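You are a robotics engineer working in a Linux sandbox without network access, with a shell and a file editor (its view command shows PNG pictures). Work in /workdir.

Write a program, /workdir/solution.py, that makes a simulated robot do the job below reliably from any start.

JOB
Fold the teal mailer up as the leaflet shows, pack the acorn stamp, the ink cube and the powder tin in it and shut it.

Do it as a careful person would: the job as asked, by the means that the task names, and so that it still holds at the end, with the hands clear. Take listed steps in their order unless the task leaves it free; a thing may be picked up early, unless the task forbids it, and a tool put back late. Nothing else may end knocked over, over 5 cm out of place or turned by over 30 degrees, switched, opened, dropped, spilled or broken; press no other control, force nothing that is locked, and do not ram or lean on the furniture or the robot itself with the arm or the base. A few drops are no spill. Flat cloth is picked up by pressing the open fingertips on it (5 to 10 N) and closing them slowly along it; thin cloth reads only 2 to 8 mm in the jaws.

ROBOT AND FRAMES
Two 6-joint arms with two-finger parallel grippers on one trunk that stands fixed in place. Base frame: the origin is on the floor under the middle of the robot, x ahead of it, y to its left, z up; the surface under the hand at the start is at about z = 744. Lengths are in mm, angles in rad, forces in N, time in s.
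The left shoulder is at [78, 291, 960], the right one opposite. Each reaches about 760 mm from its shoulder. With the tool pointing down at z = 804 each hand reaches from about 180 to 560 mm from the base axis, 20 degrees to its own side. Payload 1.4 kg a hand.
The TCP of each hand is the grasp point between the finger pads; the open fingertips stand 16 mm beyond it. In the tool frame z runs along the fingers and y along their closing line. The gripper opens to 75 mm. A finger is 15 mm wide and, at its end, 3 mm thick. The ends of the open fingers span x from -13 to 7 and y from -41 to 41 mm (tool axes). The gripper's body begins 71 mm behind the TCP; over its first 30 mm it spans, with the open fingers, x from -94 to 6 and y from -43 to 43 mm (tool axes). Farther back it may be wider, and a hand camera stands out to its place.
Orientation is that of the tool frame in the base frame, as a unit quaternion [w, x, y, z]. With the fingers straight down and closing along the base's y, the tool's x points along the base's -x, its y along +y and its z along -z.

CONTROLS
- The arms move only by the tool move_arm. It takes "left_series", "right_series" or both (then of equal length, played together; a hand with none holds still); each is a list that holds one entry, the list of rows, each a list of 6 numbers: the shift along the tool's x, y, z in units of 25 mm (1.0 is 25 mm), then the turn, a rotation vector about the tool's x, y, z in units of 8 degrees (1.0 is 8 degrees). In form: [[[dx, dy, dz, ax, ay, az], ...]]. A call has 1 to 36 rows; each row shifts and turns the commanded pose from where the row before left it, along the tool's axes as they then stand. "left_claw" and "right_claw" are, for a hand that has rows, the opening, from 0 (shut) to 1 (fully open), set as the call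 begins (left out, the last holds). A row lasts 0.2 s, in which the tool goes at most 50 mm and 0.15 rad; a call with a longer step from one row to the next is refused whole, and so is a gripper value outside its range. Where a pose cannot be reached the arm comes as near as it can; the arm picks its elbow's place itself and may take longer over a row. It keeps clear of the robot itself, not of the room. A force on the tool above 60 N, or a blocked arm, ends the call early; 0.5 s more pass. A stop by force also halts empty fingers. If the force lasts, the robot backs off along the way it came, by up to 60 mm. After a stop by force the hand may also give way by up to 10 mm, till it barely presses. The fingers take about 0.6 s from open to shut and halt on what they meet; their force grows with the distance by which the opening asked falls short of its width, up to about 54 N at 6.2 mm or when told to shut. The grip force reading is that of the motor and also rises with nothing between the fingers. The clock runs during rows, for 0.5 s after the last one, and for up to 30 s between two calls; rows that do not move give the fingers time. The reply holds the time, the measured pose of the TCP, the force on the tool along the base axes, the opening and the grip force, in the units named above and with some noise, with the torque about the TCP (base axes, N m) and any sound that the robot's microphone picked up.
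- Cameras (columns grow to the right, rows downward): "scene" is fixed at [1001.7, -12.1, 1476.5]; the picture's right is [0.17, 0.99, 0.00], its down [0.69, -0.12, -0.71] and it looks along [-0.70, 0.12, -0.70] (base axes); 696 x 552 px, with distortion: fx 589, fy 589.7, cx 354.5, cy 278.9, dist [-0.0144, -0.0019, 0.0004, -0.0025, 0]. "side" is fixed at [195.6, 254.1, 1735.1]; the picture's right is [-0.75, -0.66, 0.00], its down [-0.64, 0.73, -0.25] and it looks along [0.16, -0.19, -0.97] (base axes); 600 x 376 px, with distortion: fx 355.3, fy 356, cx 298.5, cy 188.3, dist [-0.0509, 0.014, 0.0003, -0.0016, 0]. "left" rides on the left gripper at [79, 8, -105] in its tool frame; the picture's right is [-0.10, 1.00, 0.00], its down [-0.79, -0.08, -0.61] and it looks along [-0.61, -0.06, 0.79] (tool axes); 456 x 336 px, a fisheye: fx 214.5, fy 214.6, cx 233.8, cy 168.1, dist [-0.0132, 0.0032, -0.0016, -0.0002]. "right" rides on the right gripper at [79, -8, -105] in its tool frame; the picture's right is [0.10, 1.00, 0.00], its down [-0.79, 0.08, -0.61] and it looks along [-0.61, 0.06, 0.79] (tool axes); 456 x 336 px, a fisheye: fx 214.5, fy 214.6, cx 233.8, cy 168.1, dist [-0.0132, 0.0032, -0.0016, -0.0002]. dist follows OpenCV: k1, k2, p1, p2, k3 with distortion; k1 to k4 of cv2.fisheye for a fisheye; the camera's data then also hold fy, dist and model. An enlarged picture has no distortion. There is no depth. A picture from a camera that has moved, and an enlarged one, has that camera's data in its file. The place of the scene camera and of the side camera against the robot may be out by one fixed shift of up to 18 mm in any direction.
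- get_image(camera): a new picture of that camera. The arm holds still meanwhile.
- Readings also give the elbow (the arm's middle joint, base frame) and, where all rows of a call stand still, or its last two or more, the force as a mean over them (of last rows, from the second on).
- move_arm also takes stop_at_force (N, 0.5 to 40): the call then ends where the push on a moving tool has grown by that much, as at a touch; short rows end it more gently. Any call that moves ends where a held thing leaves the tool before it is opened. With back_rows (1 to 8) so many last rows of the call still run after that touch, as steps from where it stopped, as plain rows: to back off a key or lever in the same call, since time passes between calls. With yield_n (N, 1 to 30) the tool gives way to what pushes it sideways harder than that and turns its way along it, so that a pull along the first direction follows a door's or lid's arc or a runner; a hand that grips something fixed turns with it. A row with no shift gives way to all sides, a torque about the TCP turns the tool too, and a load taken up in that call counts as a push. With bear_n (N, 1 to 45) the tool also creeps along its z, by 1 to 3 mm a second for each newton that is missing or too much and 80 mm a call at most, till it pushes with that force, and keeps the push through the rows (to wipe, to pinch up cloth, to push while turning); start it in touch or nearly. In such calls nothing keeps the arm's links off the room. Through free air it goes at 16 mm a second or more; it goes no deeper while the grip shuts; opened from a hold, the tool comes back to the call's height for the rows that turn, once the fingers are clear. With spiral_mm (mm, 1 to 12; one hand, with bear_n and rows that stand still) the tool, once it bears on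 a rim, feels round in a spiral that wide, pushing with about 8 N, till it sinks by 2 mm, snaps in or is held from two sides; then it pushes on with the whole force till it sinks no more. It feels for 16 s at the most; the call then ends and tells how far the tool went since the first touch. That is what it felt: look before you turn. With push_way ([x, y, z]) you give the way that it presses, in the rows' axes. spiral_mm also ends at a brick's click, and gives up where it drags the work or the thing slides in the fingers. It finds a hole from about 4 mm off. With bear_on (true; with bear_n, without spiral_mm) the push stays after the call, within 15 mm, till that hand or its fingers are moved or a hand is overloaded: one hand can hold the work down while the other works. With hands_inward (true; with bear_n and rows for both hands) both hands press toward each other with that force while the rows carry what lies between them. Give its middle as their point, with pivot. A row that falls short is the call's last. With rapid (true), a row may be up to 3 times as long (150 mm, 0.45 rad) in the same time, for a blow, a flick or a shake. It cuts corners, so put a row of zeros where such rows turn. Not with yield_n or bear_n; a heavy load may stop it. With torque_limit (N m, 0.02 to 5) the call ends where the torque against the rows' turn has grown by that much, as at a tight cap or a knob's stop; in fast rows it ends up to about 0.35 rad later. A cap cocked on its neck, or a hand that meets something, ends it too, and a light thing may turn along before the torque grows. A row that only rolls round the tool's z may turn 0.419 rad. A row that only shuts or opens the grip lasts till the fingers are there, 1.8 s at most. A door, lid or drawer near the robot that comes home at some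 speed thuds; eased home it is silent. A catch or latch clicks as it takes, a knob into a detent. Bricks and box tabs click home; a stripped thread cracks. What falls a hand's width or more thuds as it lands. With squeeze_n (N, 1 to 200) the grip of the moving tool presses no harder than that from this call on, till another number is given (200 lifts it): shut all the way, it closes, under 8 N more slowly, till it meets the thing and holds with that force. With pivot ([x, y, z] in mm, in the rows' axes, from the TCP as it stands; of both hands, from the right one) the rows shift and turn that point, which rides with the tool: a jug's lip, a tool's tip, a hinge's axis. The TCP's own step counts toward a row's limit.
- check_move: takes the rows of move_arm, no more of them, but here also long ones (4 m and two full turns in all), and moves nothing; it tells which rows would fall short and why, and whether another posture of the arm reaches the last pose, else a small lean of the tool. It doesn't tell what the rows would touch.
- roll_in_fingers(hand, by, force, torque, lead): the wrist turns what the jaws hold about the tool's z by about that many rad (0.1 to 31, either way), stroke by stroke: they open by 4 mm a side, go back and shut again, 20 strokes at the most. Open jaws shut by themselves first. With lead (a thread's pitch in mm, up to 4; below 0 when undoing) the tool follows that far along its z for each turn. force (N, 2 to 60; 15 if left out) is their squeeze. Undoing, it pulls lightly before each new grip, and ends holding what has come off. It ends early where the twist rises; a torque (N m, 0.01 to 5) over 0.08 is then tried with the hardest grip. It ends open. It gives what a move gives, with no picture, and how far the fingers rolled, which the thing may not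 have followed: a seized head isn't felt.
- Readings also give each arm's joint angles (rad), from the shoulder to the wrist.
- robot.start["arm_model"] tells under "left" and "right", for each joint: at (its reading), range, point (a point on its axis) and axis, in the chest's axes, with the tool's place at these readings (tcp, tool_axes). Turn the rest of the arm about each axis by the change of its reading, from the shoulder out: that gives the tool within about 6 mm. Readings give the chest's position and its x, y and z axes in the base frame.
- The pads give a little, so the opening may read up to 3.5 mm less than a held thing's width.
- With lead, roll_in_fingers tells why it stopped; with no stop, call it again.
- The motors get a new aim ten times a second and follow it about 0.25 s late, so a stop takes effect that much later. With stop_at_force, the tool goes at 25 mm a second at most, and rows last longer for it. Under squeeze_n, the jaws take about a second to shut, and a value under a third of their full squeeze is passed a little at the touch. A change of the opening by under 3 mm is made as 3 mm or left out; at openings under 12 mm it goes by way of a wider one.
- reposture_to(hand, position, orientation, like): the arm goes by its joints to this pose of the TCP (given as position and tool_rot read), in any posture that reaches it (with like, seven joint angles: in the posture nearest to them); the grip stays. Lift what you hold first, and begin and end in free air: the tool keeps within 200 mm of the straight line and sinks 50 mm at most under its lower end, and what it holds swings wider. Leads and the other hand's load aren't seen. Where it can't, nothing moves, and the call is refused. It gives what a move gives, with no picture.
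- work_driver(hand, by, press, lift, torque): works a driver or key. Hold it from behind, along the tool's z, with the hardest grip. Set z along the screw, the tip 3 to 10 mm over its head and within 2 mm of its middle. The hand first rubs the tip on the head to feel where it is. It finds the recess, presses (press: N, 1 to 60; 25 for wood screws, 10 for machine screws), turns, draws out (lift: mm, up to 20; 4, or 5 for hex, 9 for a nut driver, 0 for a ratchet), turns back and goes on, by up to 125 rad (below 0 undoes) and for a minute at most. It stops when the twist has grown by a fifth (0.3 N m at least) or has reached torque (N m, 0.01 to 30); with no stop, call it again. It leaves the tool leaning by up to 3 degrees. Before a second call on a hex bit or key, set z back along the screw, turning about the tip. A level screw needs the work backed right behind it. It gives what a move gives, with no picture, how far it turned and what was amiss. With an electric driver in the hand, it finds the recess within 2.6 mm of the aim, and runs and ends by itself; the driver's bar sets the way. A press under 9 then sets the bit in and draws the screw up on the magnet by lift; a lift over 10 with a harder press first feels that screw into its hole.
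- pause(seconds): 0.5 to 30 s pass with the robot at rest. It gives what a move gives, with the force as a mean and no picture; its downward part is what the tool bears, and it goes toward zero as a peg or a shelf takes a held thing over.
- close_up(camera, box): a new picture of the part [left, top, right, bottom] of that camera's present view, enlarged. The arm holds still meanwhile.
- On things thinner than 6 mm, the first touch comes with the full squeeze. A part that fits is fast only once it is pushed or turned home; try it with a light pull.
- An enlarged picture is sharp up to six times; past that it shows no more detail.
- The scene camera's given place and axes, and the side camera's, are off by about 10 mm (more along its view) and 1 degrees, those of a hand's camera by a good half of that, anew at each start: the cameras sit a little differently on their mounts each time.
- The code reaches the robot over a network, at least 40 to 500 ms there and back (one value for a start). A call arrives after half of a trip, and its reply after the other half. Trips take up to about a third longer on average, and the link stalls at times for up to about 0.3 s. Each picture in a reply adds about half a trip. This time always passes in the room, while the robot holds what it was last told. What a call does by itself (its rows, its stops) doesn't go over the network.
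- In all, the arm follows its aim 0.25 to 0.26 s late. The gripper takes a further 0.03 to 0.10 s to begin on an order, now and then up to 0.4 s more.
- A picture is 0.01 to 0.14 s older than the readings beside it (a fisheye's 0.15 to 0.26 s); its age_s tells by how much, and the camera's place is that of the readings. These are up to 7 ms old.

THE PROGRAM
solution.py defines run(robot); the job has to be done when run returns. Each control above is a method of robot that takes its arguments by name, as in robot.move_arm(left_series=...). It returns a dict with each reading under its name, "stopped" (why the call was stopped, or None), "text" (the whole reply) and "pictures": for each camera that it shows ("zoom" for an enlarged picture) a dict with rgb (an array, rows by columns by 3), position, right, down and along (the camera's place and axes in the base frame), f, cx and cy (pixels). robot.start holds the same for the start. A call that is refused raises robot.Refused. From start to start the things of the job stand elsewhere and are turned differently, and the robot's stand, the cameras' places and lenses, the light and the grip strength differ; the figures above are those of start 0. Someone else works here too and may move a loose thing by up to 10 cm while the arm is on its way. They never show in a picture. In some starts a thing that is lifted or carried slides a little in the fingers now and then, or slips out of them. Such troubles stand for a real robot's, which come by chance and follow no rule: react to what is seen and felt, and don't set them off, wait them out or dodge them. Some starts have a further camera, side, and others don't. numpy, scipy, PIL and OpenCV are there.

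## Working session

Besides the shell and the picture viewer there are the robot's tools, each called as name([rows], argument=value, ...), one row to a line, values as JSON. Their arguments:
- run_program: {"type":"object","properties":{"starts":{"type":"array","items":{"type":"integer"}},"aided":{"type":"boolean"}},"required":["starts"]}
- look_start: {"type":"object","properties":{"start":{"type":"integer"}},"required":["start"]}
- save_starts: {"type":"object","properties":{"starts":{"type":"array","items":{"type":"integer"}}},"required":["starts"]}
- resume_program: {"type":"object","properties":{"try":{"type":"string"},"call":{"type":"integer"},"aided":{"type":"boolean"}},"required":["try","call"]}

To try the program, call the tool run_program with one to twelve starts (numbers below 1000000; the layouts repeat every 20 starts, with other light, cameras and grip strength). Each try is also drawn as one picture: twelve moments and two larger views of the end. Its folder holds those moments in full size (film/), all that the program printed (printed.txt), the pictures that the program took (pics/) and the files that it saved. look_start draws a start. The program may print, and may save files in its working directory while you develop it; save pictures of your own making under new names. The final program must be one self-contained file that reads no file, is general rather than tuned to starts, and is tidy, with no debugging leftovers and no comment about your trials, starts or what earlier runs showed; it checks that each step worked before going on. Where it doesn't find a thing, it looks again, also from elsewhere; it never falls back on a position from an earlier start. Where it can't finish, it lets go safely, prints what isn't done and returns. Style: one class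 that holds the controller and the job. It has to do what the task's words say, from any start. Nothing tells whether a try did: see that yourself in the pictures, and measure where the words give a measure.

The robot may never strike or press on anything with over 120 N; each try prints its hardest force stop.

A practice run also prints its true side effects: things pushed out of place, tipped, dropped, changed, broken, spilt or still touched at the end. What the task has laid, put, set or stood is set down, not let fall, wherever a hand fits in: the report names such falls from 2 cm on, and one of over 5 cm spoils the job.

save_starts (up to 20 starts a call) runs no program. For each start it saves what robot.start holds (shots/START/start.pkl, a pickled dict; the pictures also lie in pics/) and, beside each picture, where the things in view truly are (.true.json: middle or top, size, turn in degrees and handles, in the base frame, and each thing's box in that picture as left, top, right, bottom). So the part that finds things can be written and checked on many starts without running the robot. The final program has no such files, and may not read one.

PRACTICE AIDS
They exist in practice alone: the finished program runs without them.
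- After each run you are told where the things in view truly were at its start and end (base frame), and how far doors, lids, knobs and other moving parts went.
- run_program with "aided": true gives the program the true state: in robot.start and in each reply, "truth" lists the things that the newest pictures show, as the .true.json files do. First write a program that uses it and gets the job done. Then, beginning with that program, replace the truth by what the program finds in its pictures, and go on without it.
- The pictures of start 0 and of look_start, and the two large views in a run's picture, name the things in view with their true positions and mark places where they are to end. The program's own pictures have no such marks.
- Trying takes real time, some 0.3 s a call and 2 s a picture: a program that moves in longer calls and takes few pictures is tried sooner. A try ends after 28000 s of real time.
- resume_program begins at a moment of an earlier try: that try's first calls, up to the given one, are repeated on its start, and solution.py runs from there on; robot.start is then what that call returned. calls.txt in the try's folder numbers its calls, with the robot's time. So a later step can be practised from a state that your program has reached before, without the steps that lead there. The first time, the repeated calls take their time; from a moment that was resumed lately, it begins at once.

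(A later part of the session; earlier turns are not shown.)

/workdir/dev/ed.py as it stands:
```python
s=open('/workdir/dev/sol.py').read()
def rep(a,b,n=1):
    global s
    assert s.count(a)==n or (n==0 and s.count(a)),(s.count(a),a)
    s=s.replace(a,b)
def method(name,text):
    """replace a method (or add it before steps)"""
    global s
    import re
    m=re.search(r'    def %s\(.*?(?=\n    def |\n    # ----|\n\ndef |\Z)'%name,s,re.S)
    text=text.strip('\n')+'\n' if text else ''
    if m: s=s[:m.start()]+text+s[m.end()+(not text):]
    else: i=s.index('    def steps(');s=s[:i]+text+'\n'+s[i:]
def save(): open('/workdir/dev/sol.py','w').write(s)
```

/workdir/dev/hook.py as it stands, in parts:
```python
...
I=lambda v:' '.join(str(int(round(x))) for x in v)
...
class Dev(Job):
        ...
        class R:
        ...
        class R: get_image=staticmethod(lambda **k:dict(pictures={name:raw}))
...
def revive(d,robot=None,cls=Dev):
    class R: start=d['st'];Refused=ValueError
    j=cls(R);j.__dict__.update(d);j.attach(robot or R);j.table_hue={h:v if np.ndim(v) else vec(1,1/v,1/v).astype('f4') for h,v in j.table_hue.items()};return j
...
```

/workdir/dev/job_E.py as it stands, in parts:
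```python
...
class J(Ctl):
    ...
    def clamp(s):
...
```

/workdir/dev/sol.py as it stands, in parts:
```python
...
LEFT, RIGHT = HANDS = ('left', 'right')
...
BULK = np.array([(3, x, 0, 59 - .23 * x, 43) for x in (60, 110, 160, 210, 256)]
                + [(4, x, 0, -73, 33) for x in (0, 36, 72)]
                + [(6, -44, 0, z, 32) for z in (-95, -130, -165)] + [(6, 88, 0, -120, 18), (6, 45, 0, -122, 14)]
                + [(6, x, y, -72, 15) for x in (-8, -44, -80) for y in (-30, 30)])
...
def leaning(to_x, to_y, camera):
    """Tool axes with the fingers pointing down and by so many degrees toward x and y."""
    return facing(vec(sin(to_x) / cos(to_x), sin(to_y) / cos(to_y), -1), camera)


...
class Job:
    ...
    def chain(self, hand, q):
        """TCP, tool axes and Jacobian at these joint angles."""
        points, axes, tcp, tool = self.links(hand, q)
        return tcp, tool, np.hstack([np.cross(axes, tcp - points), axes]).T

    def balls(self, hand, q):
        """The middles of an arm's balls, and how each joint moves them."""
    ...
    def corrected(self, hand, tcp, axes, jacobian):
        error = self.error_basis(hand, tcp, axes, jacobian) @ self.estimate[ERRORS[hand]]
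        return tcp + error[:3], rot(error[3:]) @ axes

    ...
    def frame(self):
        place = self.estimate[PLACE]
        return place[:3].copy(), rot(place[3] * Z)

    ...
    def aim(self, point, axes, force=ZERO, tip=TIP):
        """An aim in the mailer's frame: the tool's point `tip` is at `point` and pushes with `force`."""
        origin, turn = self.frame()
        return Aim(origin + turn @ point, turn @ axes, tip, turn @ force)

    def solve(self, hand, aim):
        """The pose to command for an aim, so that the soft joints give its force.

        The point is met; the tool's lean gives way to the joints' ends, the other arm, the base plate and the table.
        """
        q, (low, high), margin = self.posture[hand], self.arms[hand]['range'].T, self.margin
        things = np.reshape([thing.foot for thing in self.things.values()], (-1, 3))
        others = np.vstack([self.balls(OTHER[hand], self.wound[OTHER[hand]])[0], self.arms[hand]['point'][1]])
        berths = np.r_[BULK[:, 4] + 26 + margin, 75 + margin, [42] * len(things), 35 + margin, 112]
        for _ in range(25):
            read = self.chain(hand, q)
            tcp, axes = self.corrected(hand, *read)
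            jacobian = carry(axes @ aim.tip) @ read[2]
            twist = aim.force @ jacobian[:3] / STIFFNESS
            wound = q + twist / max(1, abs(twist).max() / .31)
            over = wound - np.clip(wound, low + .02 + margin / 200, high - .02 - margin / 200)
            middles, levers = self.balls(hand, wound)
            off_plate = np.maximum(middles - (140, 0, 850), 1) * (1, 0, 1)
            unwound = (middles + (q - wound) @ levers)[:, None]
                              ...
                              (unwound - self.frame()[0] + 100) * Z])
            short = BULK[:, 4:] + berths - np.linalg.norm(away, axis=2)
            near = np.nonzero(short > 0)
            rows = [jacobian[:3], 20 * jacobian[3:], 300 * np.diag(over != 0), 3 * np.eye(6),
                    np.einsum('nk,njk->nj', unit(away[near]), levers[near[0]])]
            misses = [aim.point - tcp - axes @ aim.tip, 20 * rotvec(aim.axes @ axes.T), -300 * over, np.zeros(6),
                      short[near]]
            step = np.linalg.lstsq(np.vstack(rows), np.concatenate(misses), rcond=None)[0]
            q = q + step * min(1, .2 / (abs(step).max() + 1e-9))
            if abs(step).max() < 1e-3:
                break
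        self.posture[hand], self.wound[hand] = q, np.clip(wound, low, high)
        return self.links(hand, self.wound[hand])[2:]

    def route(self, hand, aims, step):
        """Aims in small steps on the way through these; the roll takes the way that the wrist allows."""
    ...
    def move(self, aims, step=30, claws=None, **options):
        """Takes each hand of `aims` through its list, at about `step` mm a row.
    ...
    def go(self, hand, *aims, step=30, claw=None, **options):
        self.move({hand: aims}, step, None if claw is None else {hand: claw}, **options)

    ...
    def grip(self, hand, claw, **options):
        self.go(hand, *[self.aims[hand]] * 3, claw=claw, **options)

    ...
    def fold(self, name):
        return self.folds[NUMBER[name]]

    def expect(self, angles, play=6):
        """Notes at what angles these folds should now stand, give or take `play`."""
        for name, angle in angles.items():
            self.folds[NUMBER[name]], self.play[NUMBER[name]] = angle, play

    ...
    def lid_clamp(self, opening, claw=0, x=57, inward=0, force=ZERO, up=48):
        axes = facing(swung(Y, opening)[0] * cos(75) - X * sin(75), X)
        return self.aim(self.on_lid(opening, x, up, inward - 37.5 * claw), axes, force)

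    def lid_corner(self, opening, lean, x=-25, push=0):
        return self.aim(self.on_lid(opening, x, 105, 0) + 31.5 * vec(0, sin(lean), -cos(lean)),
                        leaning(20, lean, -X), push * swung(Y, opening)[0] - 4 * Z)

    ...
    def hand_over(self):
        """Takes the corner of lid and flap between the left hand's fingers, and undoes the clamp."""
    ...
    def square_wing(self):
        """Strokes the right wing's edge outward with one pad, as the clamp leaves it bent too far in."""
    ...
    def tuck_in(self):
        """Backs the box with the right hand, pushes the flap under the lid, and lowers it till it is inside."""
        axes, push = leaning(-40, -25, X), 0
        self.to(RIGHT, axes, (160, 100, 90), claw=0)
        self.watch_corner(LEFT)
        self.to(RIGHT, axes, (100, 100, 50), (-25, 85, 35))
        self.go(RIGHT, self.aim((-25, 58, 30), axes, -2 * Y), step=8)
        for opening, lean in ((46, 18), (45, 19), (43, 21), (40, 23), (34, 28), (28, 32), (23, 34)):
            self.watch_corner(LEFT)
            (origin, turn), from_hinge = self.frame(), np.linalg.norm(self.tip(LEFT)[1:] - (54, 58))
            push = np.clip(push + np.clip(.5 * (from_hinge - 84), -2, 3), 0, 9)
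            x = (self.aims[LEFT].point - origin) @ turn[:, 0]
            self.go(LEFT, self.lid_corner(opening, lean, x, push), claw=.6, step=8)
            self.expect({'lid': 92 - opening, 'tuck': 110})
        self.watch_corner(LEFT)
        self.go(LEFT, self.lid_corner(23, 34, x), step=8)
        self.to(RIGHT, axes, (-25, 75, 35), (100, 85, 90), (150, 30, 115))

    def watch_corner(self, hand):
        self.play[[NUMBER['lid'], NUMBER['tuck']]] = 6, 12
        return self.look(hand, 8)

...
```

```bash
cd /workdir && cut -c1-160 runs/089_start141/out.txt | head -40
```

```text
resume (1, 0, '/workdir/runs/087_start141/ck_431_809.0.pkl')
== 18 shut the lid, from call 431
 1502#432 L -26 -20 96 e -1 -5 -3 F 0 1 2 g60 | tf=97 X=385 yaw=-93
 1502#433 L -26 -17 96 e -1 -5 -4 F -1 3 4 g52 | tf=106
 1503#434 L -26 -12 102 e -1 -3 -3 F -1 -2 4 g53 R 56 20 90 e -1 -1 -3 F -1 2 0 g6 | l=44 yaw=-97 Py=2
 1504#435 R 56 20 88 e -1 -2 -5 F 1 -1 -2 g23 | l=47 tf=99 rlw=151 X=390 yaw=-95
 1505#436 R 133 20 89 e -2 -1 -4 F -1 1 -1 g23 | tf=94 rlw=103 X=393 Ay=-2 Iy=-4
 1513#437 R 113 -15 101 e -2 -3 -1 F 1 0 1 g75 | l=49 Py=0
 1542 look64 R 0.55  d 14 3 0 -1 tip 4 -13 1
 1515#439 R 57 -17 93 e -1 1 0 F 2 -1 3 g75 GIVE 0 5 | l=54 tf=78 X=406 Y=165 yaw=-98 Iy=-6 Px=-44
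 1516#440 R 57 -9 101 e -1 -1 -3 F 1 -1 0 g75 | tf=76 Y=167 Ax=49
 1517#441 R 75 -8 101 e -1 0 -3 F -1 0 -1 g75 | 
 1518#442 R 76 -16 91 e -1 1 -2 F 0 1 0 g75 | 
 1519#443 R 194 34 99 e -1 0 -3 F -1 0 -2 g75 GIVE 1 5 | 
 1525#444 R 160 99 87 e 0 -1 -3 F -2 8 -1 g0 GIVE 0 9 | Ay=-4
 1542 look65 L 0.29/0.27/0.23 BAD d 0 0 0 0 tip 0 0 0 t=90(76) rw=92(103)
 1527#446 R -26 84 34 e -1 -1 -1 F 5 -6 1 g0 GIVE 1 21 | 
 1528#447 R -26 53 29 e -1 -5 -1 F 1 2 0 g0 GIVE 1 20 | 
 1542 look66 L 0.29/0.26/0.25 BAD d 0 0 0 0 tip 0 0 0 t=90(76) rw=92(103)
 1534#449 L -26 -21 97 e -4 -11 -7 F 0 -1 2 g45 | l=56 tf=88 yaw=-100 Ay=-1 Iy=-4
 1542 look67 L 0.15/0.25/0.32 BAD d 0 0 0 0 tip 0 0 0 l=46(56) t=110(88) rw=92(103)
 1534#451 L -26 -20 95 e -4 -10 -8 F 0 0 2 g46 | tf=90 X=408 Py=-2
 1542 look68 L 0.10/0.33/0.35 BAD d 0 0 0 0 tip 0 0 0 l=47(57) t=110(90) rw=92(103)
 1534#453 L -25 -22 93 e -3 -10 -8 F 0 1 2 g45 | l=59
 1542 look69 L 0.13/0.18/0.12 BAD d 0 0 0 0 tip 0 0 0 l=49(59) t=110(90) rw=92(103)
 1534#455 L -25 -23 89 e -3 -9 -7 F -1 -2 3 g45 | l=61
 1542 look70 L 0.07/0.13/0.18 BAD d 0 0 0 0 tip 0 0 0 l=52(61) t=110(90) rw=92(103)
 1534#457 L -25 -26 81 e -3 -8 -7 F 0 1 2 g45 | l=66
 1542 look71 L 0.30/0.11/0.71 BAD d 0 0 0 0 tip 0 0 0 l=58(66) t=110(89) rw=92(103)
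 1534#459 L -25 -29 74 e -3 -7 -7 F -1 -2 4 g46 | l=71 tf=87
 1542 look72 L 0.48/0.19/0.67 BAD d 0 0 0 0 tip 0 0 0 l=64(71) t=110(87) rw=92(103)
 1534#461 L -25 -32 66 e -4 -7 -7 F -1 -1 4 g46 | l=76 llw=89 tf=82
 1542 look73 L 0.25/0.68  d 7 32 0 -8 tip 37 -5 0 t=107(82) rw=92(103)
 1537#463 L -20 -36 64 e 2 -11 -9 F 0 -3 1 g45 | l=79 tf=72 X=414 Y=176 yaw=-106 Iy=-6
 1538#464 R 150 28 112 e 0 -2 -3 F -4 5 0 g0 GIVE 1 20 | tf=68 X=416 Ax=51
 1548#465 R 80 -4 96 e 0 -1 -2 F 3 0 1 g75 | Ay=-3 Ix=8
 1549#466 R 62 3 75 e 0 -1 -4 F -1 0 1 g75 | tf=66
 1550#467 L -21 -30 87 e 1 0 0 F -1 2 -1 g49 | l=74 tf=58 X=419 Iy=-8
 1551#468 L -201 -30 166 e 1 0 -1 F 2 -3 -1 g49 | 
 1552#469 R 60 2 65 e -2 0 1 F 2 0 9 g75 | l=86 tf=50 Y=174 yaw=-109 Py=-5
```

```bash
cd /workdir/dev && python - <<'E'
import sys
sys.path.insert(0,'/workdir/dev')
from ed import *
method('hand_over','''    def hand_over(self):
        """Takes the corner of lid and flap between the left hand's fingers, and undoes the clamp."""
        for claw, lean in ((.8, 15), (.7, 19)):
            self.go(LEFT, self.lid_corner(43, lean), claw=claw, step=8)
        self.move({LEFT: [self.lid_corner(48, 14)], RIGHT: [self.lid_clamp(48)]}, 8, {LEFT: .62})
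        self.grip(RIGHT, .3)
        self.go(RIGHT, self.lid_clamp(48, x=135), step=12)
        self.expect({'right wing': 104, 'lid': 44, 'tuck': 105})
''')
method('square_wing','''    def square_wing(self):
        """Strokes the right wing's edge outward with one pad, as the clamp leaves it bent too far in."""
        def stroke(x, inward):
            over_wall = 44.5 + .5 * (inward - 57)
            return self.lid_clamp(max(over_wall, 91 - self.fold('lid')), 1, x, inward, up=77)

        self.go(RIGHT, stroke(135, 40), stroke(115, 57), claw=1)
        self.watch_corner(RIGHT)
        self.go(RIGHT, stroke(105, 57), stroke(58, 57), step=12)
        self.go(RIGHT, stroke(58, 43), step=4)
        self.go(RIGHT, stroke(76, 43), step=4)
        self.go(RIGHT, stroke(77, 56), step=4)
        self.go(RIGHT, stroke(135, 54), self.lid_clamp(65, x=195), step=20)
        self.expect({'right wing': 92})
        self.watch_corner(RIGHT)
''')
save()
E
for p in .4 .5 .65 1; do PAD=$p C='[(1,.2,1,0,0),(1,.4,1,0,0)]' python t_tuck.py | cut -c1-200; done
```

```text
(1, 0.2, 1, 0, 0) 45/0(0) 47/89(0) 52/80(19) 55/70(27) 55/70(27) 56/70(22) 57/88(24) 57/92(26) 59/96(29) 61/97(30) 66/98(30) 71/98(30) 74/99(31) 90/89(36) 
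(1, 0.4, 1, 0, 0) 45/0(0) 47/89(0) 43/108(7) 44/104(11) 44/104(11) 46/102(9) 50/105(9) 51/106(9) 53/106(10) 55/107(10) 61/107(11) 65/107(12) 69/109(13) 76/96(19) 
(1, 0.2, 1, 0, 0) 45/0(0) 47/89(0) 44/105(8) 46/99(14) 47/98(14) 49/94(10) 54/95(12) 55/96(15) 57/99(17) 59/100(17) 64/101(18) 69/101(18) 73/102(19) 90/89(23) 
(1, 0.4, 1, 0, 0) 45/0(0) 47/89(0) 42/110(6) 43/107(10) 43/106(10) 44/105(9) 48/107(8) 49/108(8) 51/108(8) 54/108(8) 59/109(9) 64/109(9) 68/109(10) 76/96(17) 
(1, 0.2, 1, 0, 0) 45/0(0) 47/89(0) 42/108(7) 44/105(11) 44/104(11) 46/101(7) 50/102(9) 51/103(11) 54/104(13) 56/105(15) 62/106(16) 66/106(16) 70/106(18) 90/89(22) 
(1, 0.4, 1, 0, 0) 45/0(0) 47/89(0) 42/110(6) 42/108(9) 43/107(9) 43/106(8) 47/109(8) 48/109(8) 50/109(8) 53/109(8) 58/110(8) 63/110(8) 67/110(9) 75/96(15) 
(1, 0.2, 1, 0, 0) 45/0(0) 47/89(0) 42/109(5) 43/107(9) 43/106(9) 44/105(6) 47/106(7) 49/106(9) 51/106(11) 54/106(13) 60/106(15) 64/107(17) 68/106(21) 90/89(25) 
(1, 0.4, 1, 0, 0) 45/0(0) 47/89(0) 42/111(5) 42/109(8) 42/108(8) 43/107(7) 46/109(7) 47/109(7) 49/109(7) 52/109(7) 58/109(8) 63/109(9) 67/108(11) 76/96(17) 
```

resume_program(try="087_start141", call=431, aided=true)

```text
start 141: the program ran to its end; ended at 924 s after 60 calls; force stops 0; side effects: none; picture: runs/090_start141/film.png
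truly, at the start (base frame, mm): teal mailer middle [273.0, 65.0, 748.0], turned -84.0 degrees; acorn stamp middle [418.0, -196.0, 765.0], turned 77.0 degrees; teal mailer inside top [277.0, 65.0, 750.0], turned -84.0 degrees; ink cube middle [488.0, -216.0, 764.0], turned 63.0 degrees; powder tin middle [555.0, -246.0, 763.0], turned 81.0 degrees; teal mailer front wall middle [191.0, 57.0, 748.0], turned to 0.0 degrees (shut 90.0, open 0.0); teal mailer back wall middle [356.0, 73.0, 748.0], turned to -0.0 degrees (shut 90.0, open 0.0); teal mailer right outer wall middle [285.0, -60.0, 748.0], turned to -0.0 degrees (shut 90.0, open 0.0); teal mailer right front ear middle [203.0, -59.0, 748.0], turned to -0.0 degrees (shut 90.0, open 0.0); teal mailer right back ear middle [366.0, -43.0, 748.0], turned to 0.0 degrees (shut 90.0, open 0.0); teal mailer left outer wall middle [261.0, 189.0, 748.0], turned to -0.0 degrees (shut 90.0, open 0.0); teal mailer right wall top middle [288.0, -92.0, 748.0], turned to 0.0 degrees (shut 90.0, open 0.0); teal mailer left front ear middle [181.0, 172.0, 748.0], turned to -0.0 degrees (shut 90.0, open 0.0); teal mailer left back ear middle [343.0, 188.0, 748.0], turned to 0.0 degrees (shut 90.0, open 0.0); teal mailer lid middle [437.0, 81.0, 748.0], turned to -0.0 degrees (shut 90.0, open 0.0); teal mailer left wall top middle [258.0, 221.0, 748.0], turned to 0.0 degrees (shut 90.0, open 0.0)
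truly, at the end (base frame, mm): teal mailer middle [402.0, 133.0, 748.0], turned -103.0 degrees; powder tin middle [410.0, 174.0, 758.0], turned 159.0 degrees; teal mailer left wall top middle [424.0, 223.0, 807.0], turned to 80.8 degrees (shut 90.0, open 0.0); teal mailer left front ear middle [394.0, 230.0, 776.0], turned to 89.5 degrees (shut 90.0, open 0.0); teal mailer left outer wall middle [424.0, 227.0, 778.0], turned to 89.6 degrees (shut 90.0, open 0.0); teal mailer left inner wall middle [423.0, 220.0, 779.0], turned to 98.4 degrees (shut 90.0, open 0.0); teal mailer left lid wing middle [423.0, 216.0, 783.0], turned to 88.9 degrees (shut 90.0, open 0.0); teal mailer front wall middle [349.0, 146.0, 777.0], turned to 89.3 degrees (shut 90.0, open 0.0); teal mailer tuck flap middle [352.0, 145.0, 776.0], turned to 88.1 degrees (shut 90.0, open 0.0); stamp set parts board middle [491.0, -219.0, 751.0], turned 71.0 degrees; teal mailer lid middle [403.0, 133.0, 804.0], turned to 91.5 degrees (shut 90.0, open 0.0); teal mailer back wall middle [454.0, 121.0, 778.0], turned to 91.1 degrees (shut 90.0, open 0.0); teal mailer right wall top middle [381.0, 43.0, 807.0], turned to 83.7 degrees (shut 90.0, open 0.0); teal mailer right inner wall middle [381.0, 47.0, 779.0], turned to 95.5 degrees (shut 90.0, open 0.0); teal mailer right outer wall middle [380.0, 40.0, 778.0], turned to 89.5 degrees (shut 90.0, open 0.0)
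truly, parts that move: teal mailer front wall turns from 90 (shut) to 0 (open) degrees: 0 at the start, 0 to 90.4 on the way, 89.3 at the end; teal mailer back wall turns from 90 (shut) to 0 (open) degrees: -0 at the start, -0 to 91.3 on the way, 91.1 at the end; teal mailer right outer wall turns from 90 (shut) to 0 (open) degrees: -0 at the start, -0 to 89.6 on the way, 89.5 at the end; teal mailer right front ear turns from 90 (shut) to 0 (open) degrees: -0 at the start, -0 to -0 on the way, -0 at the end; teal mailer right back ear turns from 90 (shut) to 0 (open) degrees: 0 at the start, 0 to 0 on the way, 0 at the end; teal mailer left outer wall turns from 90 (shut) to 0 (open) degrees: -0 at the start, -0 to 89.6 on the way, 89.6 at the end; teal mailer right wall top turns from 90 (shut) to 0 (open) degrees: 0 at the start, 0 to 83.7 on the way, 83.7 at the end; teal mailer left front ear turns from 90 (shut) to 0 (open) degrees: -0 at the start, -0 to 89.5 on the way, 89.5 at the end
 1594#491 R 459 -28 189 e -1 -2 -1 F 0 -1 -1 g10 | 
OK to 18 call 491 clock 923.6
```

```bash
cd /workdir && cut -c1-160 runs/090_start141/out.txt | head -40
```

```text
resume (1, 0, '/workdir/runs/087_start141/ck_431_809.0.pkl')
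== 18 shut the lid, from call 431
 1502#432 L -26 -20 96 e -1 -5 -3 F 0 1 2 g60 | tf=97 X=385 yaw=-93 Ay=-4 Iy=-5 Py=-2
 1502#433 L -26 -16 96 e -1 -4 -3 F 0 3 3 g51 | tf=107
  STOP 434 stopped in row 2 (left hand): the held thing left the tool; the commanded pose is now the measured one
 1503#437 L -25 -9 105 e 0 -1 0 F -1 -1 4 g45 R 58 20 91 e 1 -2 -2 F 2 0 0 g6 | l=42 tf=112 X=383 Y=132 yaw=-97 Ax=45 Ay=2 Ix=8 Iy=-3 Px=-42
 1504#438 R 58 20 91 e 1 -2 -3 F 0 0 -1 g23 | rlw=157 Py=-4
 1505#439 R 134 22 92 e -1 0 -2 F 0 0 1 g23 | l=44 tf=107 rlw=103 X=387 yaw=-95 Ay=-4 Iy=-7 Py=-6
 1514#440 R 114 -13 102 e -1 -1 1 F 0 -1 -3 g75 | 
 1544 look64 R 0.50  d 8 0 0 -2 tip 1 -4 0 t=111(106)
 1516#442 R 59 -14 100 e 1 0 2 F 1 0 0 g75 | 
 1517#443 R 59 -7 102 e 1 -2 -5 F 1 0 0 g75 | tf=104 X=389 Ay=-7 Iy=-9
 1518#444 R 76 -6 105 e 0 -1 -2 F 0 2 -1 g75 | l=47 tf=100 rlw=96 X=393 yaw=-93 Ax=47 Ay=-12 Ix=10 Iy=-14 Py=-10
 1519#445 R 77 -14 99 e 0 0 1 F 0 0 0 g75 | 
 1520#446 R 195 35 102 e 0 1 0 F 0 -3 1 g75 | 
 1544 look65 R 0.92  d 6 -1 0 1 tip -1 -10 0 t=110(99) rw=91(96)
 1527#448 R 160 101 90 e 0 1 0 F 0 3 1 g0 GIVE 0 9 | tf=98
 1544 look66 L 0.72  d -2 1 0 0 tip 1 2 0 rw=91(96)
 1529#450 R -26 82 35 e -1 -3 0 F 3 -6 1 g0 GIVE 1 20 | l=49 tf=94 Iy=-4 Py=1
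 1530#451 R -22 47 30 e 3 -11 0 F 4 -6 2 g0 GIVE 5 19 | 
 1544 look67 L 0.61  d 1 0 0 0 tip 0 -1 0 rw=91(96)
 1536#453 L -28 -19 98 e -3 -10 -6 F 0 0 2 g45 | l=52 tf=102 X=398 Y=134 yaw=-96 Ax=49 Ay=-14 Iy=-6
 1544 look68 L 0.67  d 4 2 0 -3 tip 3 -5 0 rw=91(96)
 1536#455 L -26 -18 97 e -5 -8 -5 F 0 -1 3 g45 | tf=107 X=400 Y=136 yaw=-99 Ax=52 Ix=13
 1544 look69 L 0.69  d 3 1 0 -3 tip 2 -4 0 rw=91(96)
 1536#457 L -25 -18 95 e -6 -6 -6 F 1 0 1 g45 | tf=113 X=402 yaw=-101 Iy=-9
 1544 look70 L 0.71  d 3 0 0 -1 tip 1 -4 0 l=55(52) rw=91(96)
 1536#459 L -23 -20 92 e -4 -5 -5 F 0 2 2 g45 | tf=116 Ay=-12 Py=-1
 1544 look71 L 0.69  d 0 -1 0 -1 tip 0 0 0 l=56(52) rw=91(96)
 1536#461 L -23 -22 85 e -4 -4 -4 F -1 1 3 g45 | l=57 tf=118 Ix=10 Iy=-4
 1544 look72 L 0.50/0.49/0.50 BAD d 0 0 0 0 tip 0 0 0 t=110(118) rw=91(96)
 1536#463 L -22 -25 79 e -3 -3 -2 F 0 1 2 g45 | l=62
 1544 look73 L 0.65  d -2 -1 0 -1 tip -1 1 0 t=95(118) rw=91(96)
 1536#465 L -23 -27 71 e -4 -2 -2 F -1 1 2 g46 | l=68 tf=115
 1544 look74 L 0.63  d -1 0 0 0 tip 0 1 0 rw=91(96)
 1539#467 L -22 -28 70 e -3 -3 -3 F 0 2 2 g46 | l=70
 1540#468 R 150 30 115 e 0 0 0 F -3 5 -1 g0 GIVE 0 15 | tf=113
 1550#469 R 80 -3 99 e 0 0 1 F 2 0 1 g75 | 
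  STOP 470 stopped in row 3 (left hand): the held thing left the tool; the commanded pose is now the measured one
 1551#473 R 61 6 82 e -1 2 3 F 0 0 -1 g75 | tf=107 X=406 yaw=-103 Ax=54 Ay=-15 Iy=-8
```

resume_program(try="086_start150", call=231, aided=true)

```text
start 150: the program ran to its end; ended at 947 s after 291 calls; force stops 0; side effects: none; picture: runs/091_start150/film.png
truly, at the start (base frame, mm): teal mailer middle [282.0, 106.0, 736.0], turned -75.0 degrees; acorn stamp middle [470.0, -327.0, 752.0], turned -150.0 degrees; teal mailer inside top [286.0, 107.0, 737.0], turned -75.0 degrees; ink cube middle [437.0, -263.0, 751.0], turned -164.0 degrees; powder tin middle [414.0, -194.0, 750.0], turned -146.0 degrees; teal mailer back wall middle [363.0, 128.0, 736.0], turned to -0.0 degrees (shut 90.0, open 0.0); teal mailer right back ear middle [391.0, 15.0, 736.0], turned to 0.0 degrees (shut 90.0, open 0.0); teal mailer right outer wall middle [314.0, -14.0, 736.0], turned to -0.0 degrees (shut 90.0, open 0.0); teal mailer right wall top middle [322.0, -46.0, 736.0], turned to 0.0 degrees (shut 90.0, open 0.0); teal mailer front wall middle [202.0, 85.0, 736.0], turned to 0.0 degrees (shut 90.0, open 0.0); teal mailer right front ear middle [233.0, -27.0, 736.0], turned to -0.0 degrees (shut 90.0, open 0.0); teal mailer lid middle [441.0, 148.0, 736.0], turned to -0.0 degrees (shut 90.0, open 0.0); teal mailer right lid wing middle [469.0, 46.0, 736.0], turned to 0.0 degrees (shut 90.0, open 0.0); teal mailer right inner wall middle [330.0, -76.0, 736.0], turned to 0.0 degrees (shut 90.0, open 0.0); stamp set parts board middle [441.0, -261.0, 738.0], turned -156.0 degrees; teal mailer left back ear middle [331.0, 239.0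, 736.0], turned to 0.0 degrees (shut 90.0, open 0.0)
truly, at the end (base frame, mm): teal mailer middle [340.0, 100.0, 736.0], turned -88.0 degrees; acorn stamp middle [337.0, 145.0, 747.0], turned -88.0 degrees; teal mailer inside top [344.0, 100.0, 737.0], turned -88.0 degrees; ink cube middle [340.0, 95.0, 747.0], turned -87.0 degrees; teal mailer left wall top middle [336.0, 192.0, 794.0], turned to 80.6 degrees (shut 90.0, open 0.0); stamp set parts board middle [442.0, -261.0, 738.0], turned -156.0 degrees; teal mailer left outer wall middle [336.0, 196.0, 765.0], turned to 89.6 degrees (shut 90.0, open 0.0); teal mailer left front ear middle [306.0, 191.0, 764.0], turned to 89.5 degrees (shut 90.0, open 0.0); teal mailer left inner wall middle [336.0, 188.0, 766.0], turned to 98.6 degrees (shut 90.0, open 0.0); teal mailer left lid wing middle [337.0, 184.0, 770.0], turned to 88.9 degrees (shut 90.0, open 0.0); teal mailer left back ear middle [366.0, 193.0, 763.0], turned to 89.5 degrees (shut 90.0, open 0.0); teal mailer lid middle [340.0, 100.0, 791.0], turned to 91.3 degrees (shut 90.0, open 0.0); teal mailer right wall top middle [344.0, 7.0, 794.0], turned to 83.1 degrees (shut 90.0, open 0.0); teal mailer front wall middle [285.0, 97.0, 765.0], turned to 89.2 degrees (shut 90.0, open 0.0); teal mailer tuck flap middle [288.0, 98.0, 764.0], turned to 88.2 degrees (shut 90.0, open 0.0); teal mailer right front ear middle [313.0, 6.0, 764.0], turned to 89.5 degrees (shut 90.0, open 0.0)
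truly, parts that move: teal mailer back wall turns from 90 (shut) to 0 (open) degrees: -0 at the start, -0 to 161.2 on the way, 91.2 at the end; teal mailer right back ear turns from 90 (shut) to 0 (open) degrees: 0 at the start, -78.6 to 167.3 on the way, 89.5 at the end; teal mailer right outer wall turns from 90 (shut) to 0 (open) degrees: -0 at the start, -0 to 90.4 on the way, 89.6 at the end; teal mailer right wall top turns from 90 (shut) to 0 (open) degrees: 0 at the start, 0 to 129.4 on the way, 83.1 at the end; teal mailer front wall turns from 90 (shut) to 0 (open) degrees: 0 at the start, 0 to 161 on the way, 89.2 at the end; teal mailer right front ear turns from 90 (shut) to 0 (open) degrees: -0 at the start, -77.5 to 171.4 on the way, 89.5 at the end; teal mailer lid turns from 90 (shut) to 0 (open) degrees: -0 at the start, -63.4 to 91.3 on the way, 91.3 at the end; teal mailer right lid wing turns from 90 (shut) to 0 (open) degrees: 0 at the start, 0 to 172 on the way, 89 at the end
 1594#521 R 399 -70 197 e -1 1 -1 F 0 1 1 g10 | 
OK to 18 call 521 clock 947.0
```

```bash
cd /workdir && cut -c1-160 runs/091_start150/out.txt | sed -n '1,/^== 9/p' | head -40;  sed -n '/^== hand/,$p' runs/091_start150/out.txt | cut -c1-160 | head -40
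```

```text
resume (0, 0, '/workdir/runs/086_start150/ck_231_413.7.pkl')
== 8 raise the left side, from call 231
 1104#232 L -230 -5 92 e 0 1 2 F 0 1 0 g0 | 
 887#233 L -217 -5 62 e 1 1 3 F 0 0 2 g22 | 
 888#234 L -228 -6 27 e 1 0 3 F 1 -3 1 g22 | 
 889 look41 L 0.87  d 0 1 0 0 tip 1 -1 0
 890#236 L -229 -6 11 e 0 0 4 F 1 0 1 g22 | 
 892#237 L -214 -4 -1 e 4 2 2 F -8 0 4 g23 | 
 894#238 L -174 -1 53 e 15 5 3 F 0 1 0 g22 | 
 896#239 L -178 2 72 e 2 1 3 F -1 -1 0 g22 | 
 1116#240 L -224 -5 16 e 2 1 3 F 0 -2 1 g45 | 
 1117#241 L -170 -5 40 e 6 1 5 F 0 0 -2 g45 | 
 869#242 L -170 -6 44 e 1 2 3 F 0 3 0 g0 | 
 887#243 L -217 -5 62 e 1 1 3 F 0 -4 1 g22 | 
 888#244 L -226 -5 27 e 3 1 3 F 1 -1 0 g22 | 
 889 look42 L 0.86  d 0 0 0 0 tip 0 0 0
 890#246 L -226 -5 10 e 3 1 3 F 0 0 1 g22 | 
 892#247 L -214 -4 -1 e 4 2 2 F -7 -1 0 g23 | 
 894#248 L -174 -1 52 e 16 5 3 F 1 1 -2 g22 | 
 896#249 L -179 1 72 e 1 0 3 F 1 2 -1 g22 | 
 1116#250 L -223 -5 16 e 2 1 3 F 1 -1 1 g45 | 
 1117#251 L -170 -5 39 e 6 1 3 F 0 -1 -2 g45 | 
 869#252 L -170 -7 43 e 2 1 2 F 1 1 0 g0 | 
 887#253 L -216 -5 61 e 2 1 3 F -1 -3 -1 g22 | 
 888#254 L -227 -4 27 e 2 2 4 F 0 0 1 g22 | 
 889 look43 L 0.88  d 0 0 0 0 tip 0 0 0 rbe=89(86)
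 890#256 L -229 -6 8 e 0 0 2 F 0 -2 2 g22 | 
 892#257 L -215 -4 0 e 3 2 3 F -5 2 -1 g23 | 
 894#258 L -177 -2 53 e 13 4 3 F -1 0 -1 g22 | 
 896#259 L -182 1 70 e 1 1 2 F -1 1 -1 g22 | 
 1116#260 L -224 -5 17 e 1 1 4 F 0 -2 1 g45 | 
 1117#261 L -171 -5 40 e 5 1 4 F 0 0 -1 g45 | 
 869#262 L -170 -6 45 e 1 2 4 F 0 0 1 g0 | 
 887#263 L -218 -4 59 e 0 2 2 F -1 -3 0 g22 | 
 888#264 L -229 -4 25 e 0 2 3 F 0 0 2 g22 | 
 889 look44 L 0.85  d 0 0 0 0 tip 0 0 0 rbe=89(86)
 890#266 L -229 -5 8 e 0 1 3 F 0 0 1 g22 | 
 892#267 L -213 -4 -1 e 5 2 4 F -11 -1 3 g23 | 
 894#268 L -185 -4 50 e 5 2 2 F -5 -3 5 g22 | lwt=11 liw=52
 896#269 L -190 -3 65 e 1 1 3 F 1 3 -2 g22 | lwt=0 liw=22
== hand over from call 467
 1502#468 L -27 -19 97 e -2 -4 -2 F 2 1 3 g60 | tf=100 X=355 yaw=-81 Iy=1
 1502#469 L -27 -17 98 e -2 -4 -2 F -2 -2 2 g54 | tf=106
 1503#470 L -27 -9 104 e -2 -1 -1 F -2 -1 5 g45 R 56 19 92 e -1 -3 -1 F 2 -3 1 g6 | l=41 tf=115 yaw=-83 Ay=0
 1504#471 R 56 19 91 e -1 -3 -2 F 1 -1 0 g23 | rlw=158
 1505#472 R 135 23 92 e 0 1 -2 F 0 1 -2 g23 | l=43 rlw=103 tf=113 yaw=-81
 1514#473 R 116 -13 99 e 1 0 -2 F 0 -1 0 g75 | 
 1544 look64 R 0.56  d 5 -1 0 -1 tip -2 -2 0
 1516#475 R 59 -15 98 e 1 0 0 F 0 0 1 g75 | 
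 1517#476 R 58 -6 105 e 0 -1 -4 F 0 0 -2 g75 | 
 1518#477 R 76 -6 104 e 0 -2 -4 F 0 0 2 g75 | rlw=88 X=357
 1519#478 R 77 -14 100 e 0 0 1 F 1 0 2 g75 | 
 1520#479 R 194 34 101 e -1 1 -1 F -2 -4 2 g75 | tf=111
 1544 look65 R 0.80  d 1 -3 0 1 tip -3 -2 0
 1527#481 R 159 100 89 e -1 0 -1 F 1 7 -2 g0 GIVE 0 12 | 
 1544 look66 L 0.65  d 0 5 0 1 tip 5 -1 0
 1529#483 R -27 82 36 e -2 -3 1 F 2 -6 1 g0 GIVE 0 16 | 
 1530#484 R -14 34 1 e 11 -24 -29 F 2 8 13 g0 GIVE 4 15 | tf=118 X=340 yaw=-86 Px=46
 1544 look67 L 0.68  d -15 -2 0 -5 tip 2 12 0 l=48(44) t=105(118)
 1536#486 L -27 -16 99 e -2 -7 -4 F -1 -2 2 g45 | l=45
 1544 look68 L 0.64  d -3 -1 0 -1 tip 0 2 0 l=49(45) t=112(118)
 1536#488 L -27 -15 98 e -2 -5 -5 F 1 2 2 g45 | 
 1544 look69 L 0.62  d -1 0 0 0 tip 0 1 0 l=51(46) t=111(117)
 1536#490 L -27 -16 96 e -2 -5 -4 F 2 1 1 g45 | l=48
 1544 look70 L 0.69  d 0 0 0 0 tip 0 0 0 t=110(117)
 1536#492 L -26 -19 93 e -2 -4 -3 F 1 1 2 g45 | l=50
 1544 look71 L 0.60  d -1 0 0 0 tip 0 1 0 l=55(50) t=109(117)
 1536#494 L -27 -22 86 e -2 -4 -3 F 2 1 3 g45 | l=56
 1544 look72 L 0.62  d 0 -1 0 0 tip -1 0 0 l=60(56) t=108(117)
 1536#496 L -27 -25 78 e -1 -3 -2 F 1 1 4 g45 | l=61 tf=115
 1544 look73 L 0.66  d 0 -1 0 0 tip -1 0 0 l=66(61)
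 1536#498 L -27 -28 70 e -1 -3 -3 F 0 0 5 g45 | l=68 tf=112
 1544 look74 L 0.51  d -1 1 0 0 tip 1 1 0 l=73(68)
 1539#500 L -27 -27 70 e -1 -2 -3 F 1 1 0 g45 | X=338 Ax=-45
 1540#501 R 148 27 111 e -2 -3 -4 F 0 -1 -1 g0 GIVE 0 9 | l=70 tf=109
 1550#502 R 79 -3 100 e -1 0 2 F 2 -1 0 g75 GIVE 1 8 | 
 1551#503 R 62 4 81 e 0 0 2 F 1 -1 2 g75 | 
 1552#504 L -26 -30 86 e 0 0 -1 F 0 1 -3 g50 | tf=103
 1553#505 L -205 -28 166 e 1 2 -1 F 1 -1 -2 g50 | 
 1554#506 R 65 2 61 e 3 0 -3 F 1 -1 6 g75 | l=91 llw=89 tf=88 X=340 yaw=-88
```

```bash
cd /workdir && sed -n '/def lever_up/,/def sweep/p;/def raise_side/,/def crease_side/p' dev/sol.py; grep -n -E '^ *48[2-5]\b' runs/091_start150/calls.txt | cut -c1-400; cat > dev/t_block.py <<'E'
import sys,pickle,glob
from hook import *
def load(f):
    pre,raw,(name,_,a,k),truth=pickle.load(open(f,'rb'));return revive(pickle.loads(pre))
for f in ('091_start150/look066','090_start141/look066','088_start144/look072'):
  for lx,ly,cam in eval(sys.argv[1]):
    j=load(f'/workdir/runs/{f}.pkl');axes=leaning(lx,ly,cam);h=RIGHT
    for a in j.route(h,[j.aim(p,axes) for p in ((160,100,90),(100,100,50),(-25,85,35))]+[j.aim((-25,58,30),axes,-2*Y)],30): j.give=np.zeros(2);j.solve(h,a)
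    q=j.posture[h];t,R=j.corrected(h,*j.chain(h,q));o,Q=j.frame()
    m=j.balls(h,q)[0];ot=j.balls(LEFT,j.wound[LEFT])[0];d=np.linalg.norm(m[:,None]-ot,axis=2)-BULK[:,4:]-BULK[:,4]
    print(f[:12],lx,ly,'give',I(j.give),'q',np.round(q,2).tolist(),'z',np.round(R[:,2]@Q,2).tolist(),'x',np.round(R[:,0]@Q,2).tolist(),'gap %.0f'%d.min(),np.array(np.unravel_index(d.argmin(),d.shape)))
print(j.arms[h]['range'].T.round(2).tolist())
E
cd dev; python t_block.py '[(-40,-25,X)]'
```

```text
    def lever_up(self, hand, hinge, way, radius, angle, camera, claw, tilt, push, veer=0):
        """Sets a fingertip against the cut edge of a flat panel and swings the panel up by that edge.

        Once the edge is off the table, the hand leans aside by `veer`.
        """
        def at(point, force=ZERO, lifted=0):
            axes = leaning(tilt * way[0] + np.interp(lifted, [4, 24], [0, veer]), tilt * way[1], camera)
            return self.aim(point, axes, force, pad(axes, way, claw) - 6 * X * (veer > 0))

        edge = hinge - radius * way - Z
        start = edge - np.clip(at(edge).point[0] - 195, 6, 11) * way
        self.go(hand, at(edge + 60 * Z, lifted=24), claw=claw)
        self.go(hand, at(start + 25 * Z))
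        self.look(hand)
        self.go(hand, at(start + 8 * Z))
        hinge, edge, start = np.array([hinge, edge, start]) + min(0, self.lag(hand, self.aims[hand])[2] + 1) * Z
        self.go(hand, at(start), at(start + 2 * way, -4 * Z), at(edge, 7 * way - 4 * Z), at(edge, push * way - 2 * Z), step=5)
        arc = {t: swung(way, t) for t in range(2, angle + 1, 2)}
        self.go(hand, *[at(hinge - Z - radius * inward, push * inward + 1.8 * onward, t)
                        for t, (inward, onward) in arc.items()], step=8)
        self.go(hand, at(hinge + unit(self.tip(hand) - hinge) * (radius + 12), lifted=angle), step=15)

    def sweep(self, hand, axes, tip, hinge, way, radius, start, end, deep=0, push=0, **options):
    def raise_side(self, hand):
        """Lifts the inner wall, pinches it, and sets the creases above and below the outer wall."""
        k = SIDE[hand]
        way, hinge = -k * X, vec(154 * k, -6, 0)
        if self.aims[hand].force.any():
            self.unhold(hand)
        self.to(hand, leaning(0, 0, -Y), (230 * k, -6, 90))
        self.hold_floor(OTHER[hand])
        axes = leaning(-25 * k, 12, -Y)
        follow = partial(self.sweep, hand, axes, pad(axes, way, .6), hinge, way, claw=.6)

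        def wall(outer, inner, push=0):
            inward = swung(way, outer)[0]
            point = vec(95.7 * k, -8, 0) - 58.3 * inward - 42 * swung(way, inner)[0]
            return self.aim(point, leaning(k * (inner - 90), 15, -Y), push * inward)

        for tilt, push, lower in ((11, 7, 0), (9, 7, 0), (15, 6, 1), (9, 10, 2)):
            self.lever_up(hand, hinge - lower * Z, way, 64, 56, -Y, .3, tilt, push)
            follow(82, 56, 20, 15)
            follow(64, 24, 62, 22, 1.6)
            if self.pinch(hand, wall(3, 65)):
                break
        else:
            raise Trouble("the side's edge doesn't come up")
        self.go(hand, wall(3, 70, 6), wall(3, 90, 8), wall(3, 112, 8), step=10)
        self.go(hand, wall(30, 112, 3), wall(55, 112), wall(80, 112), step=10)
        self.go(hand, wall(40, 90), step=10)
        self.grip(hand, .5)
        self.shift(hand, vec(0, -10, 40))
        self.expect({hand + ' outer': 42, hand + ' top': 35, hand + ' inner': 4})

    def crease_side(self, hand):
482:482 862.6 s get_image
483:483 865.2 s move_arm
484:484 867.8 s move_arm
485:485 868.0 s get_image
091_start150 -40 -25 give 4 8 q [0.67, 1.42, 0.42, 1.16, 0.75, -0.77] z [-0.67, -0.21, -0.72] x [0.74, -0.27, -0.61] gap 62 [2 7]
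090_start141 -40 -25 give 0 16 q [0.67, 1.33, 0.62, 0.75, 0.89, -0.41] z [-0.75, -0.12, -0.65] x [0.66, -0.27, -0.71] gap 80 [ 4 18]
088_start144 -40 -25 give 5 10 q [0.82, 1.39, 0.42, 0.83, 0.81, -0.47] z [-0.71, -0.2, -0.68] x [0.7, -0.28, -0.65] gap 51 [18 14]
[[-2.55, -1.51, 0.6, -1.51, 0.06, -2.03], [2.99, 2.03, 3.02, 1.51, 3.08, 2.03]]
```

```bash
cd /workdir/dev && python - <<'E'
import sys
sys.path.insert(0,'/workdir/dev')
from ed import *
rep("""        for _ in range(25):
            read = self.chain(hand, q)""","""        for stride in np.geomspace(.25, .003, 25):
            read = self.chain(hand, q)""",1)
rep("min(1, .2 / (abs(step).max() + 1e-9))","min(1, stride / (abs(step).max() + 1e-9))",1)
save()
E
python t_block.py '[(-40,-25,X),(-45,-18,X)]'; cd ..; grep -h 'GIVE [3-9] \|GIVE [0-9][0-9] ' runs/086_*/out.txt runs/084_*/out.txt 2>/dev/null | sed 's/#.*GIVE/ /; s/|.*//' | awk '{c[$1]++; if($2>m[$1])m[$1]=$2} END{for(k in c) print k,c[k],m[k]}' | sort -n | tr '\n' ';'
```

```text
091_start150 -40 -25 give 0 10 q [0.67, 1.32, 0.62, 1.0, 0.75, -0.74] z [-0.68, -0.18, -0.71] x [0.73, -0.27, -0.63] gap 62 [2 7]
091_start150 -45 -18 give 0 2 q [0.66, 1.32, 0.62, 1.01, 0.71, -0.82] z [-0.7, -0.2, -0.69] x [0.71, -0.21, -0.67] gap 65 [2 7]
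090_start141 -40 -25 give 0 16 q [0.67, 1.33, 0.62, 0.75, 0.89, -0.41] z [-0.75, -0.12, -0.65] x [0.66, -0.27, -0.71] gap 80 [ 4 18]
090_start141 -45 -18 give 0 7 q [0.67, 1.32, 0.62, 0.76, 0.89, -0.47] z [-0.75, -0.13, -0.65] x [0.66, -0.21, -0.72] gap 79 [ 4 18]
088_start144 -40 -25 give 0 12 q [0.82, 1.3, 0.62, 0.67, 0.82, -0.44] z [-0.73, -0.17, -0.66] x [0.68, -0.28, -0.67] gap 51 [18 14]
088_start144 -45 -18 give 0 4 q [0.83, 1.3, 0.62, 0.68, 0.82, -0.51] z [-0.72, -0.17, -0.67] x [0.69, -0.22, -0.69] gap 46 [18 14]
[[-2.55, -1.51, 0.6, -1.51, 0.06, -2.03], [2.99, 2.03, 3.02, 1.51, 3.08, 2.03]]
929 1 3;1412 1 7;1503 1 3;1504 2 3;1512 1 3;1514 3 4;1515 1 3;1516 1 4;1517 1 3;1518 3 3;1535 1 3;
```

```bash
cd /workdir/dev && python - <<'E'
import sys
sys.path.insert(0,'/workdir/dev')
from ed import *
rep("np.geomspace(.25, .003, 25):","np.geomspace(8, .003, 36).clip(0, .2):",1)
rep("axes, push = leaning(-40, -25, X), 0","axes, push = leaning(-43, -20, X), 0",1)
rep("((11, 7, 0), (9, 7, 0), (15, 6, 1), (9, 10, 2))","((11, 7, 0), (9, 9, 1), (15, 6, 0), (9, 11, 2), (7, 13, 1))",1)
save()
E
cp sol.py sol_92.py; sed -n '/def raise_front/,/def raise_back/p' sol.py
```

```text
    def raise_front(self):
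        """Lifts floor and front wall about the back crease, pinches the wall, and lays the floor down again."""
        if self.cramp(self.place()[None]) > 7:
            self.lay_out()
        self.park(LEFT)
        x = -25 if 232 < self.aim((-25, -111, 0), np.eye(3)).point[0] < 300 else 25
        hinge, radius, height, axes = vec(x, 54, 0), 165.5, 31, leaning(12, 10, -X)
        hold_back = partial(self.hold, RIGHT, x + 56, 100, vec(0, -3, -36), leaning(-45, -8, X + .6 * Y))
        follow = partial(self.sweep, LEFT, axes, pad(axes, Y, .7), hinge, Y, claw=.7)

        def wall(floor, slope):
            point = hinge - 108 * swung(Y, floor)[0] - height * swung(Y, slope)[0]
            return self.aim(point, facing(swung(Y, slope)[0] + .18 * X, -X))

        hold_back()
        for tilt, push in ((2.5, 7), (5, 7), (1, 6), (3.5, 10)):
            self.lever_up(LEFT, hinge + 6 * X, Y, radius, 66, -X, 1, tilt, push, veer=13)
            follow(radius + 16, 66, 55)
            self.expect({'floor': 17}, 9)
            self.expect({'front': 0}, 4)
            self.look(LEFT)
            if self.fold('floor') < 11:
                follow(radius + 16, 55, 30)
                continue
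            follow(radius + 14, 55, self.fold('floor') + 3)
            self.to(LEFT, axes, hinge - radius * swung(Y, self.fold('floor') - 2)[0] - (0, 11, 20), tip=pad(axes, Y, .7))
            follow(radius, self.fold('floor'), 70, 24, 2)
            if self.pinch(LEFT, wall(68, 76)):
                break
            follow(radius + 16, 66, 40)
        else:
            self.plate += 7
            raise Trouble("the front edge doesn't come up")
        for again in (False, True):
            if again:
                hold_back()
                self.go(LEFT, *[wall(floor, 70 + floor / 2) for floor in (10, 25, 40, 55, 72)], step=15)
            self.go(LEFT, *[wall(floor, 84) for floor in (60, 50, 38)], step=15)
            self.unhold(RIGHT, 30)
            self.shift(RIGHT, vec(100, 0, 50), vec(190, -50, 100))
            self.haul(LEFT, self.place() - 14 * self.frame()[1][:, 1])
            self.go(LEFT, wall(28, 88), wall(18, 88), step=15)
            for height in (52, 45, 40, 35, 31):
                self.go(LEFT, wall(0, 88), step=10)
                if self.load(LEFT) > 13:
                    height = self.tip(LEFT)[2] + self.load(LEFT) / 10
                    break
            self.go(LEFT, *[wall(0, slope) for slope in (100, 110, 120, 105, 90)], step=15)
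            self.haul(LEFT, self.best_place(RIM.clip((-230, -56, 0), (230, 195, 0)), vec(378, 130, -84), vec(15, 50, 8)))
            self.go(LEFT, wall(0, 78), wall(0, 62), step=15)
            self.expect({'front': 60, 'back': 22, 'lid': 0})
            self.expect({'floor': 0}, 0)
            self.inspect(RIGHT, views=((240, -20, 150), (270, 30, 170)))
            if self.fold('back') + .6 * self.fold('lid') > 14:
                break
        self.grip(LEFT, .5)
        self.shift(LEFT, vec(0, -22, 48), vec(-30, -10, 110), vec(-220, 30, 130))

    def crease_front(self):
        """Bends the front wall flat onto the floor, so that it springs back to upright."""
        axes, x = leaning(38, 10, -X), -24
        hinge, tip = vec(x, -54, 0), pad(axes, Y, .5)
        to = partial(self.to, LEFT, axes, tip=tip, claw=.5)

        def over(angle, press=0, push=0):
            return self.aim(hinge + 4 * Z - 51 * swung(Y, angle)[0], axes, push * Y - press * Z, tip)

        self.hold(RIGHT, 36, 30, vec(0, -3, -42), leaning(-48, 10, X))
        to((-150, -90, 110))
        for _ in range(3):
            to((x, -105, 75))
            self.look(LEFT, 5)
            to((x, -105, 25))
            self.sweep(LEFT, axes, tip, hinge, Y, 57.5, 50, 115, 11, 4)
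            self.go(LEFT, over(122, 2, 3.5), over(132, 3, 3.5), step=6)
            self.expect({'front': 127})
            self.look(LEFT, 6)
            self.bear_down(LEFT, [over(*values, 3.5) for values in np.linspace((138, 6), (168, 36), 10)], 14)
            flat = -26 < self.tip(LEFT)[1] < 6 and self.load(LEFT) > 8
            self.go(LEFT, over(140), over(110), over(80), step=12)
            to((x, -72, 42), (x, -101, 42), (x, -101, 42), (x, -85, 46), step=10)
            to((x, -85, 100))
            if flat:
                break
            self.expect({'front': 62})
        else:
            raise Trouble("the front wall doesn't go down")
        to((-170, -50, 110))
        self.expect({'front': 80, 'left front ear': -38, 'right front ear': -38})

    def raise_back(self):
```

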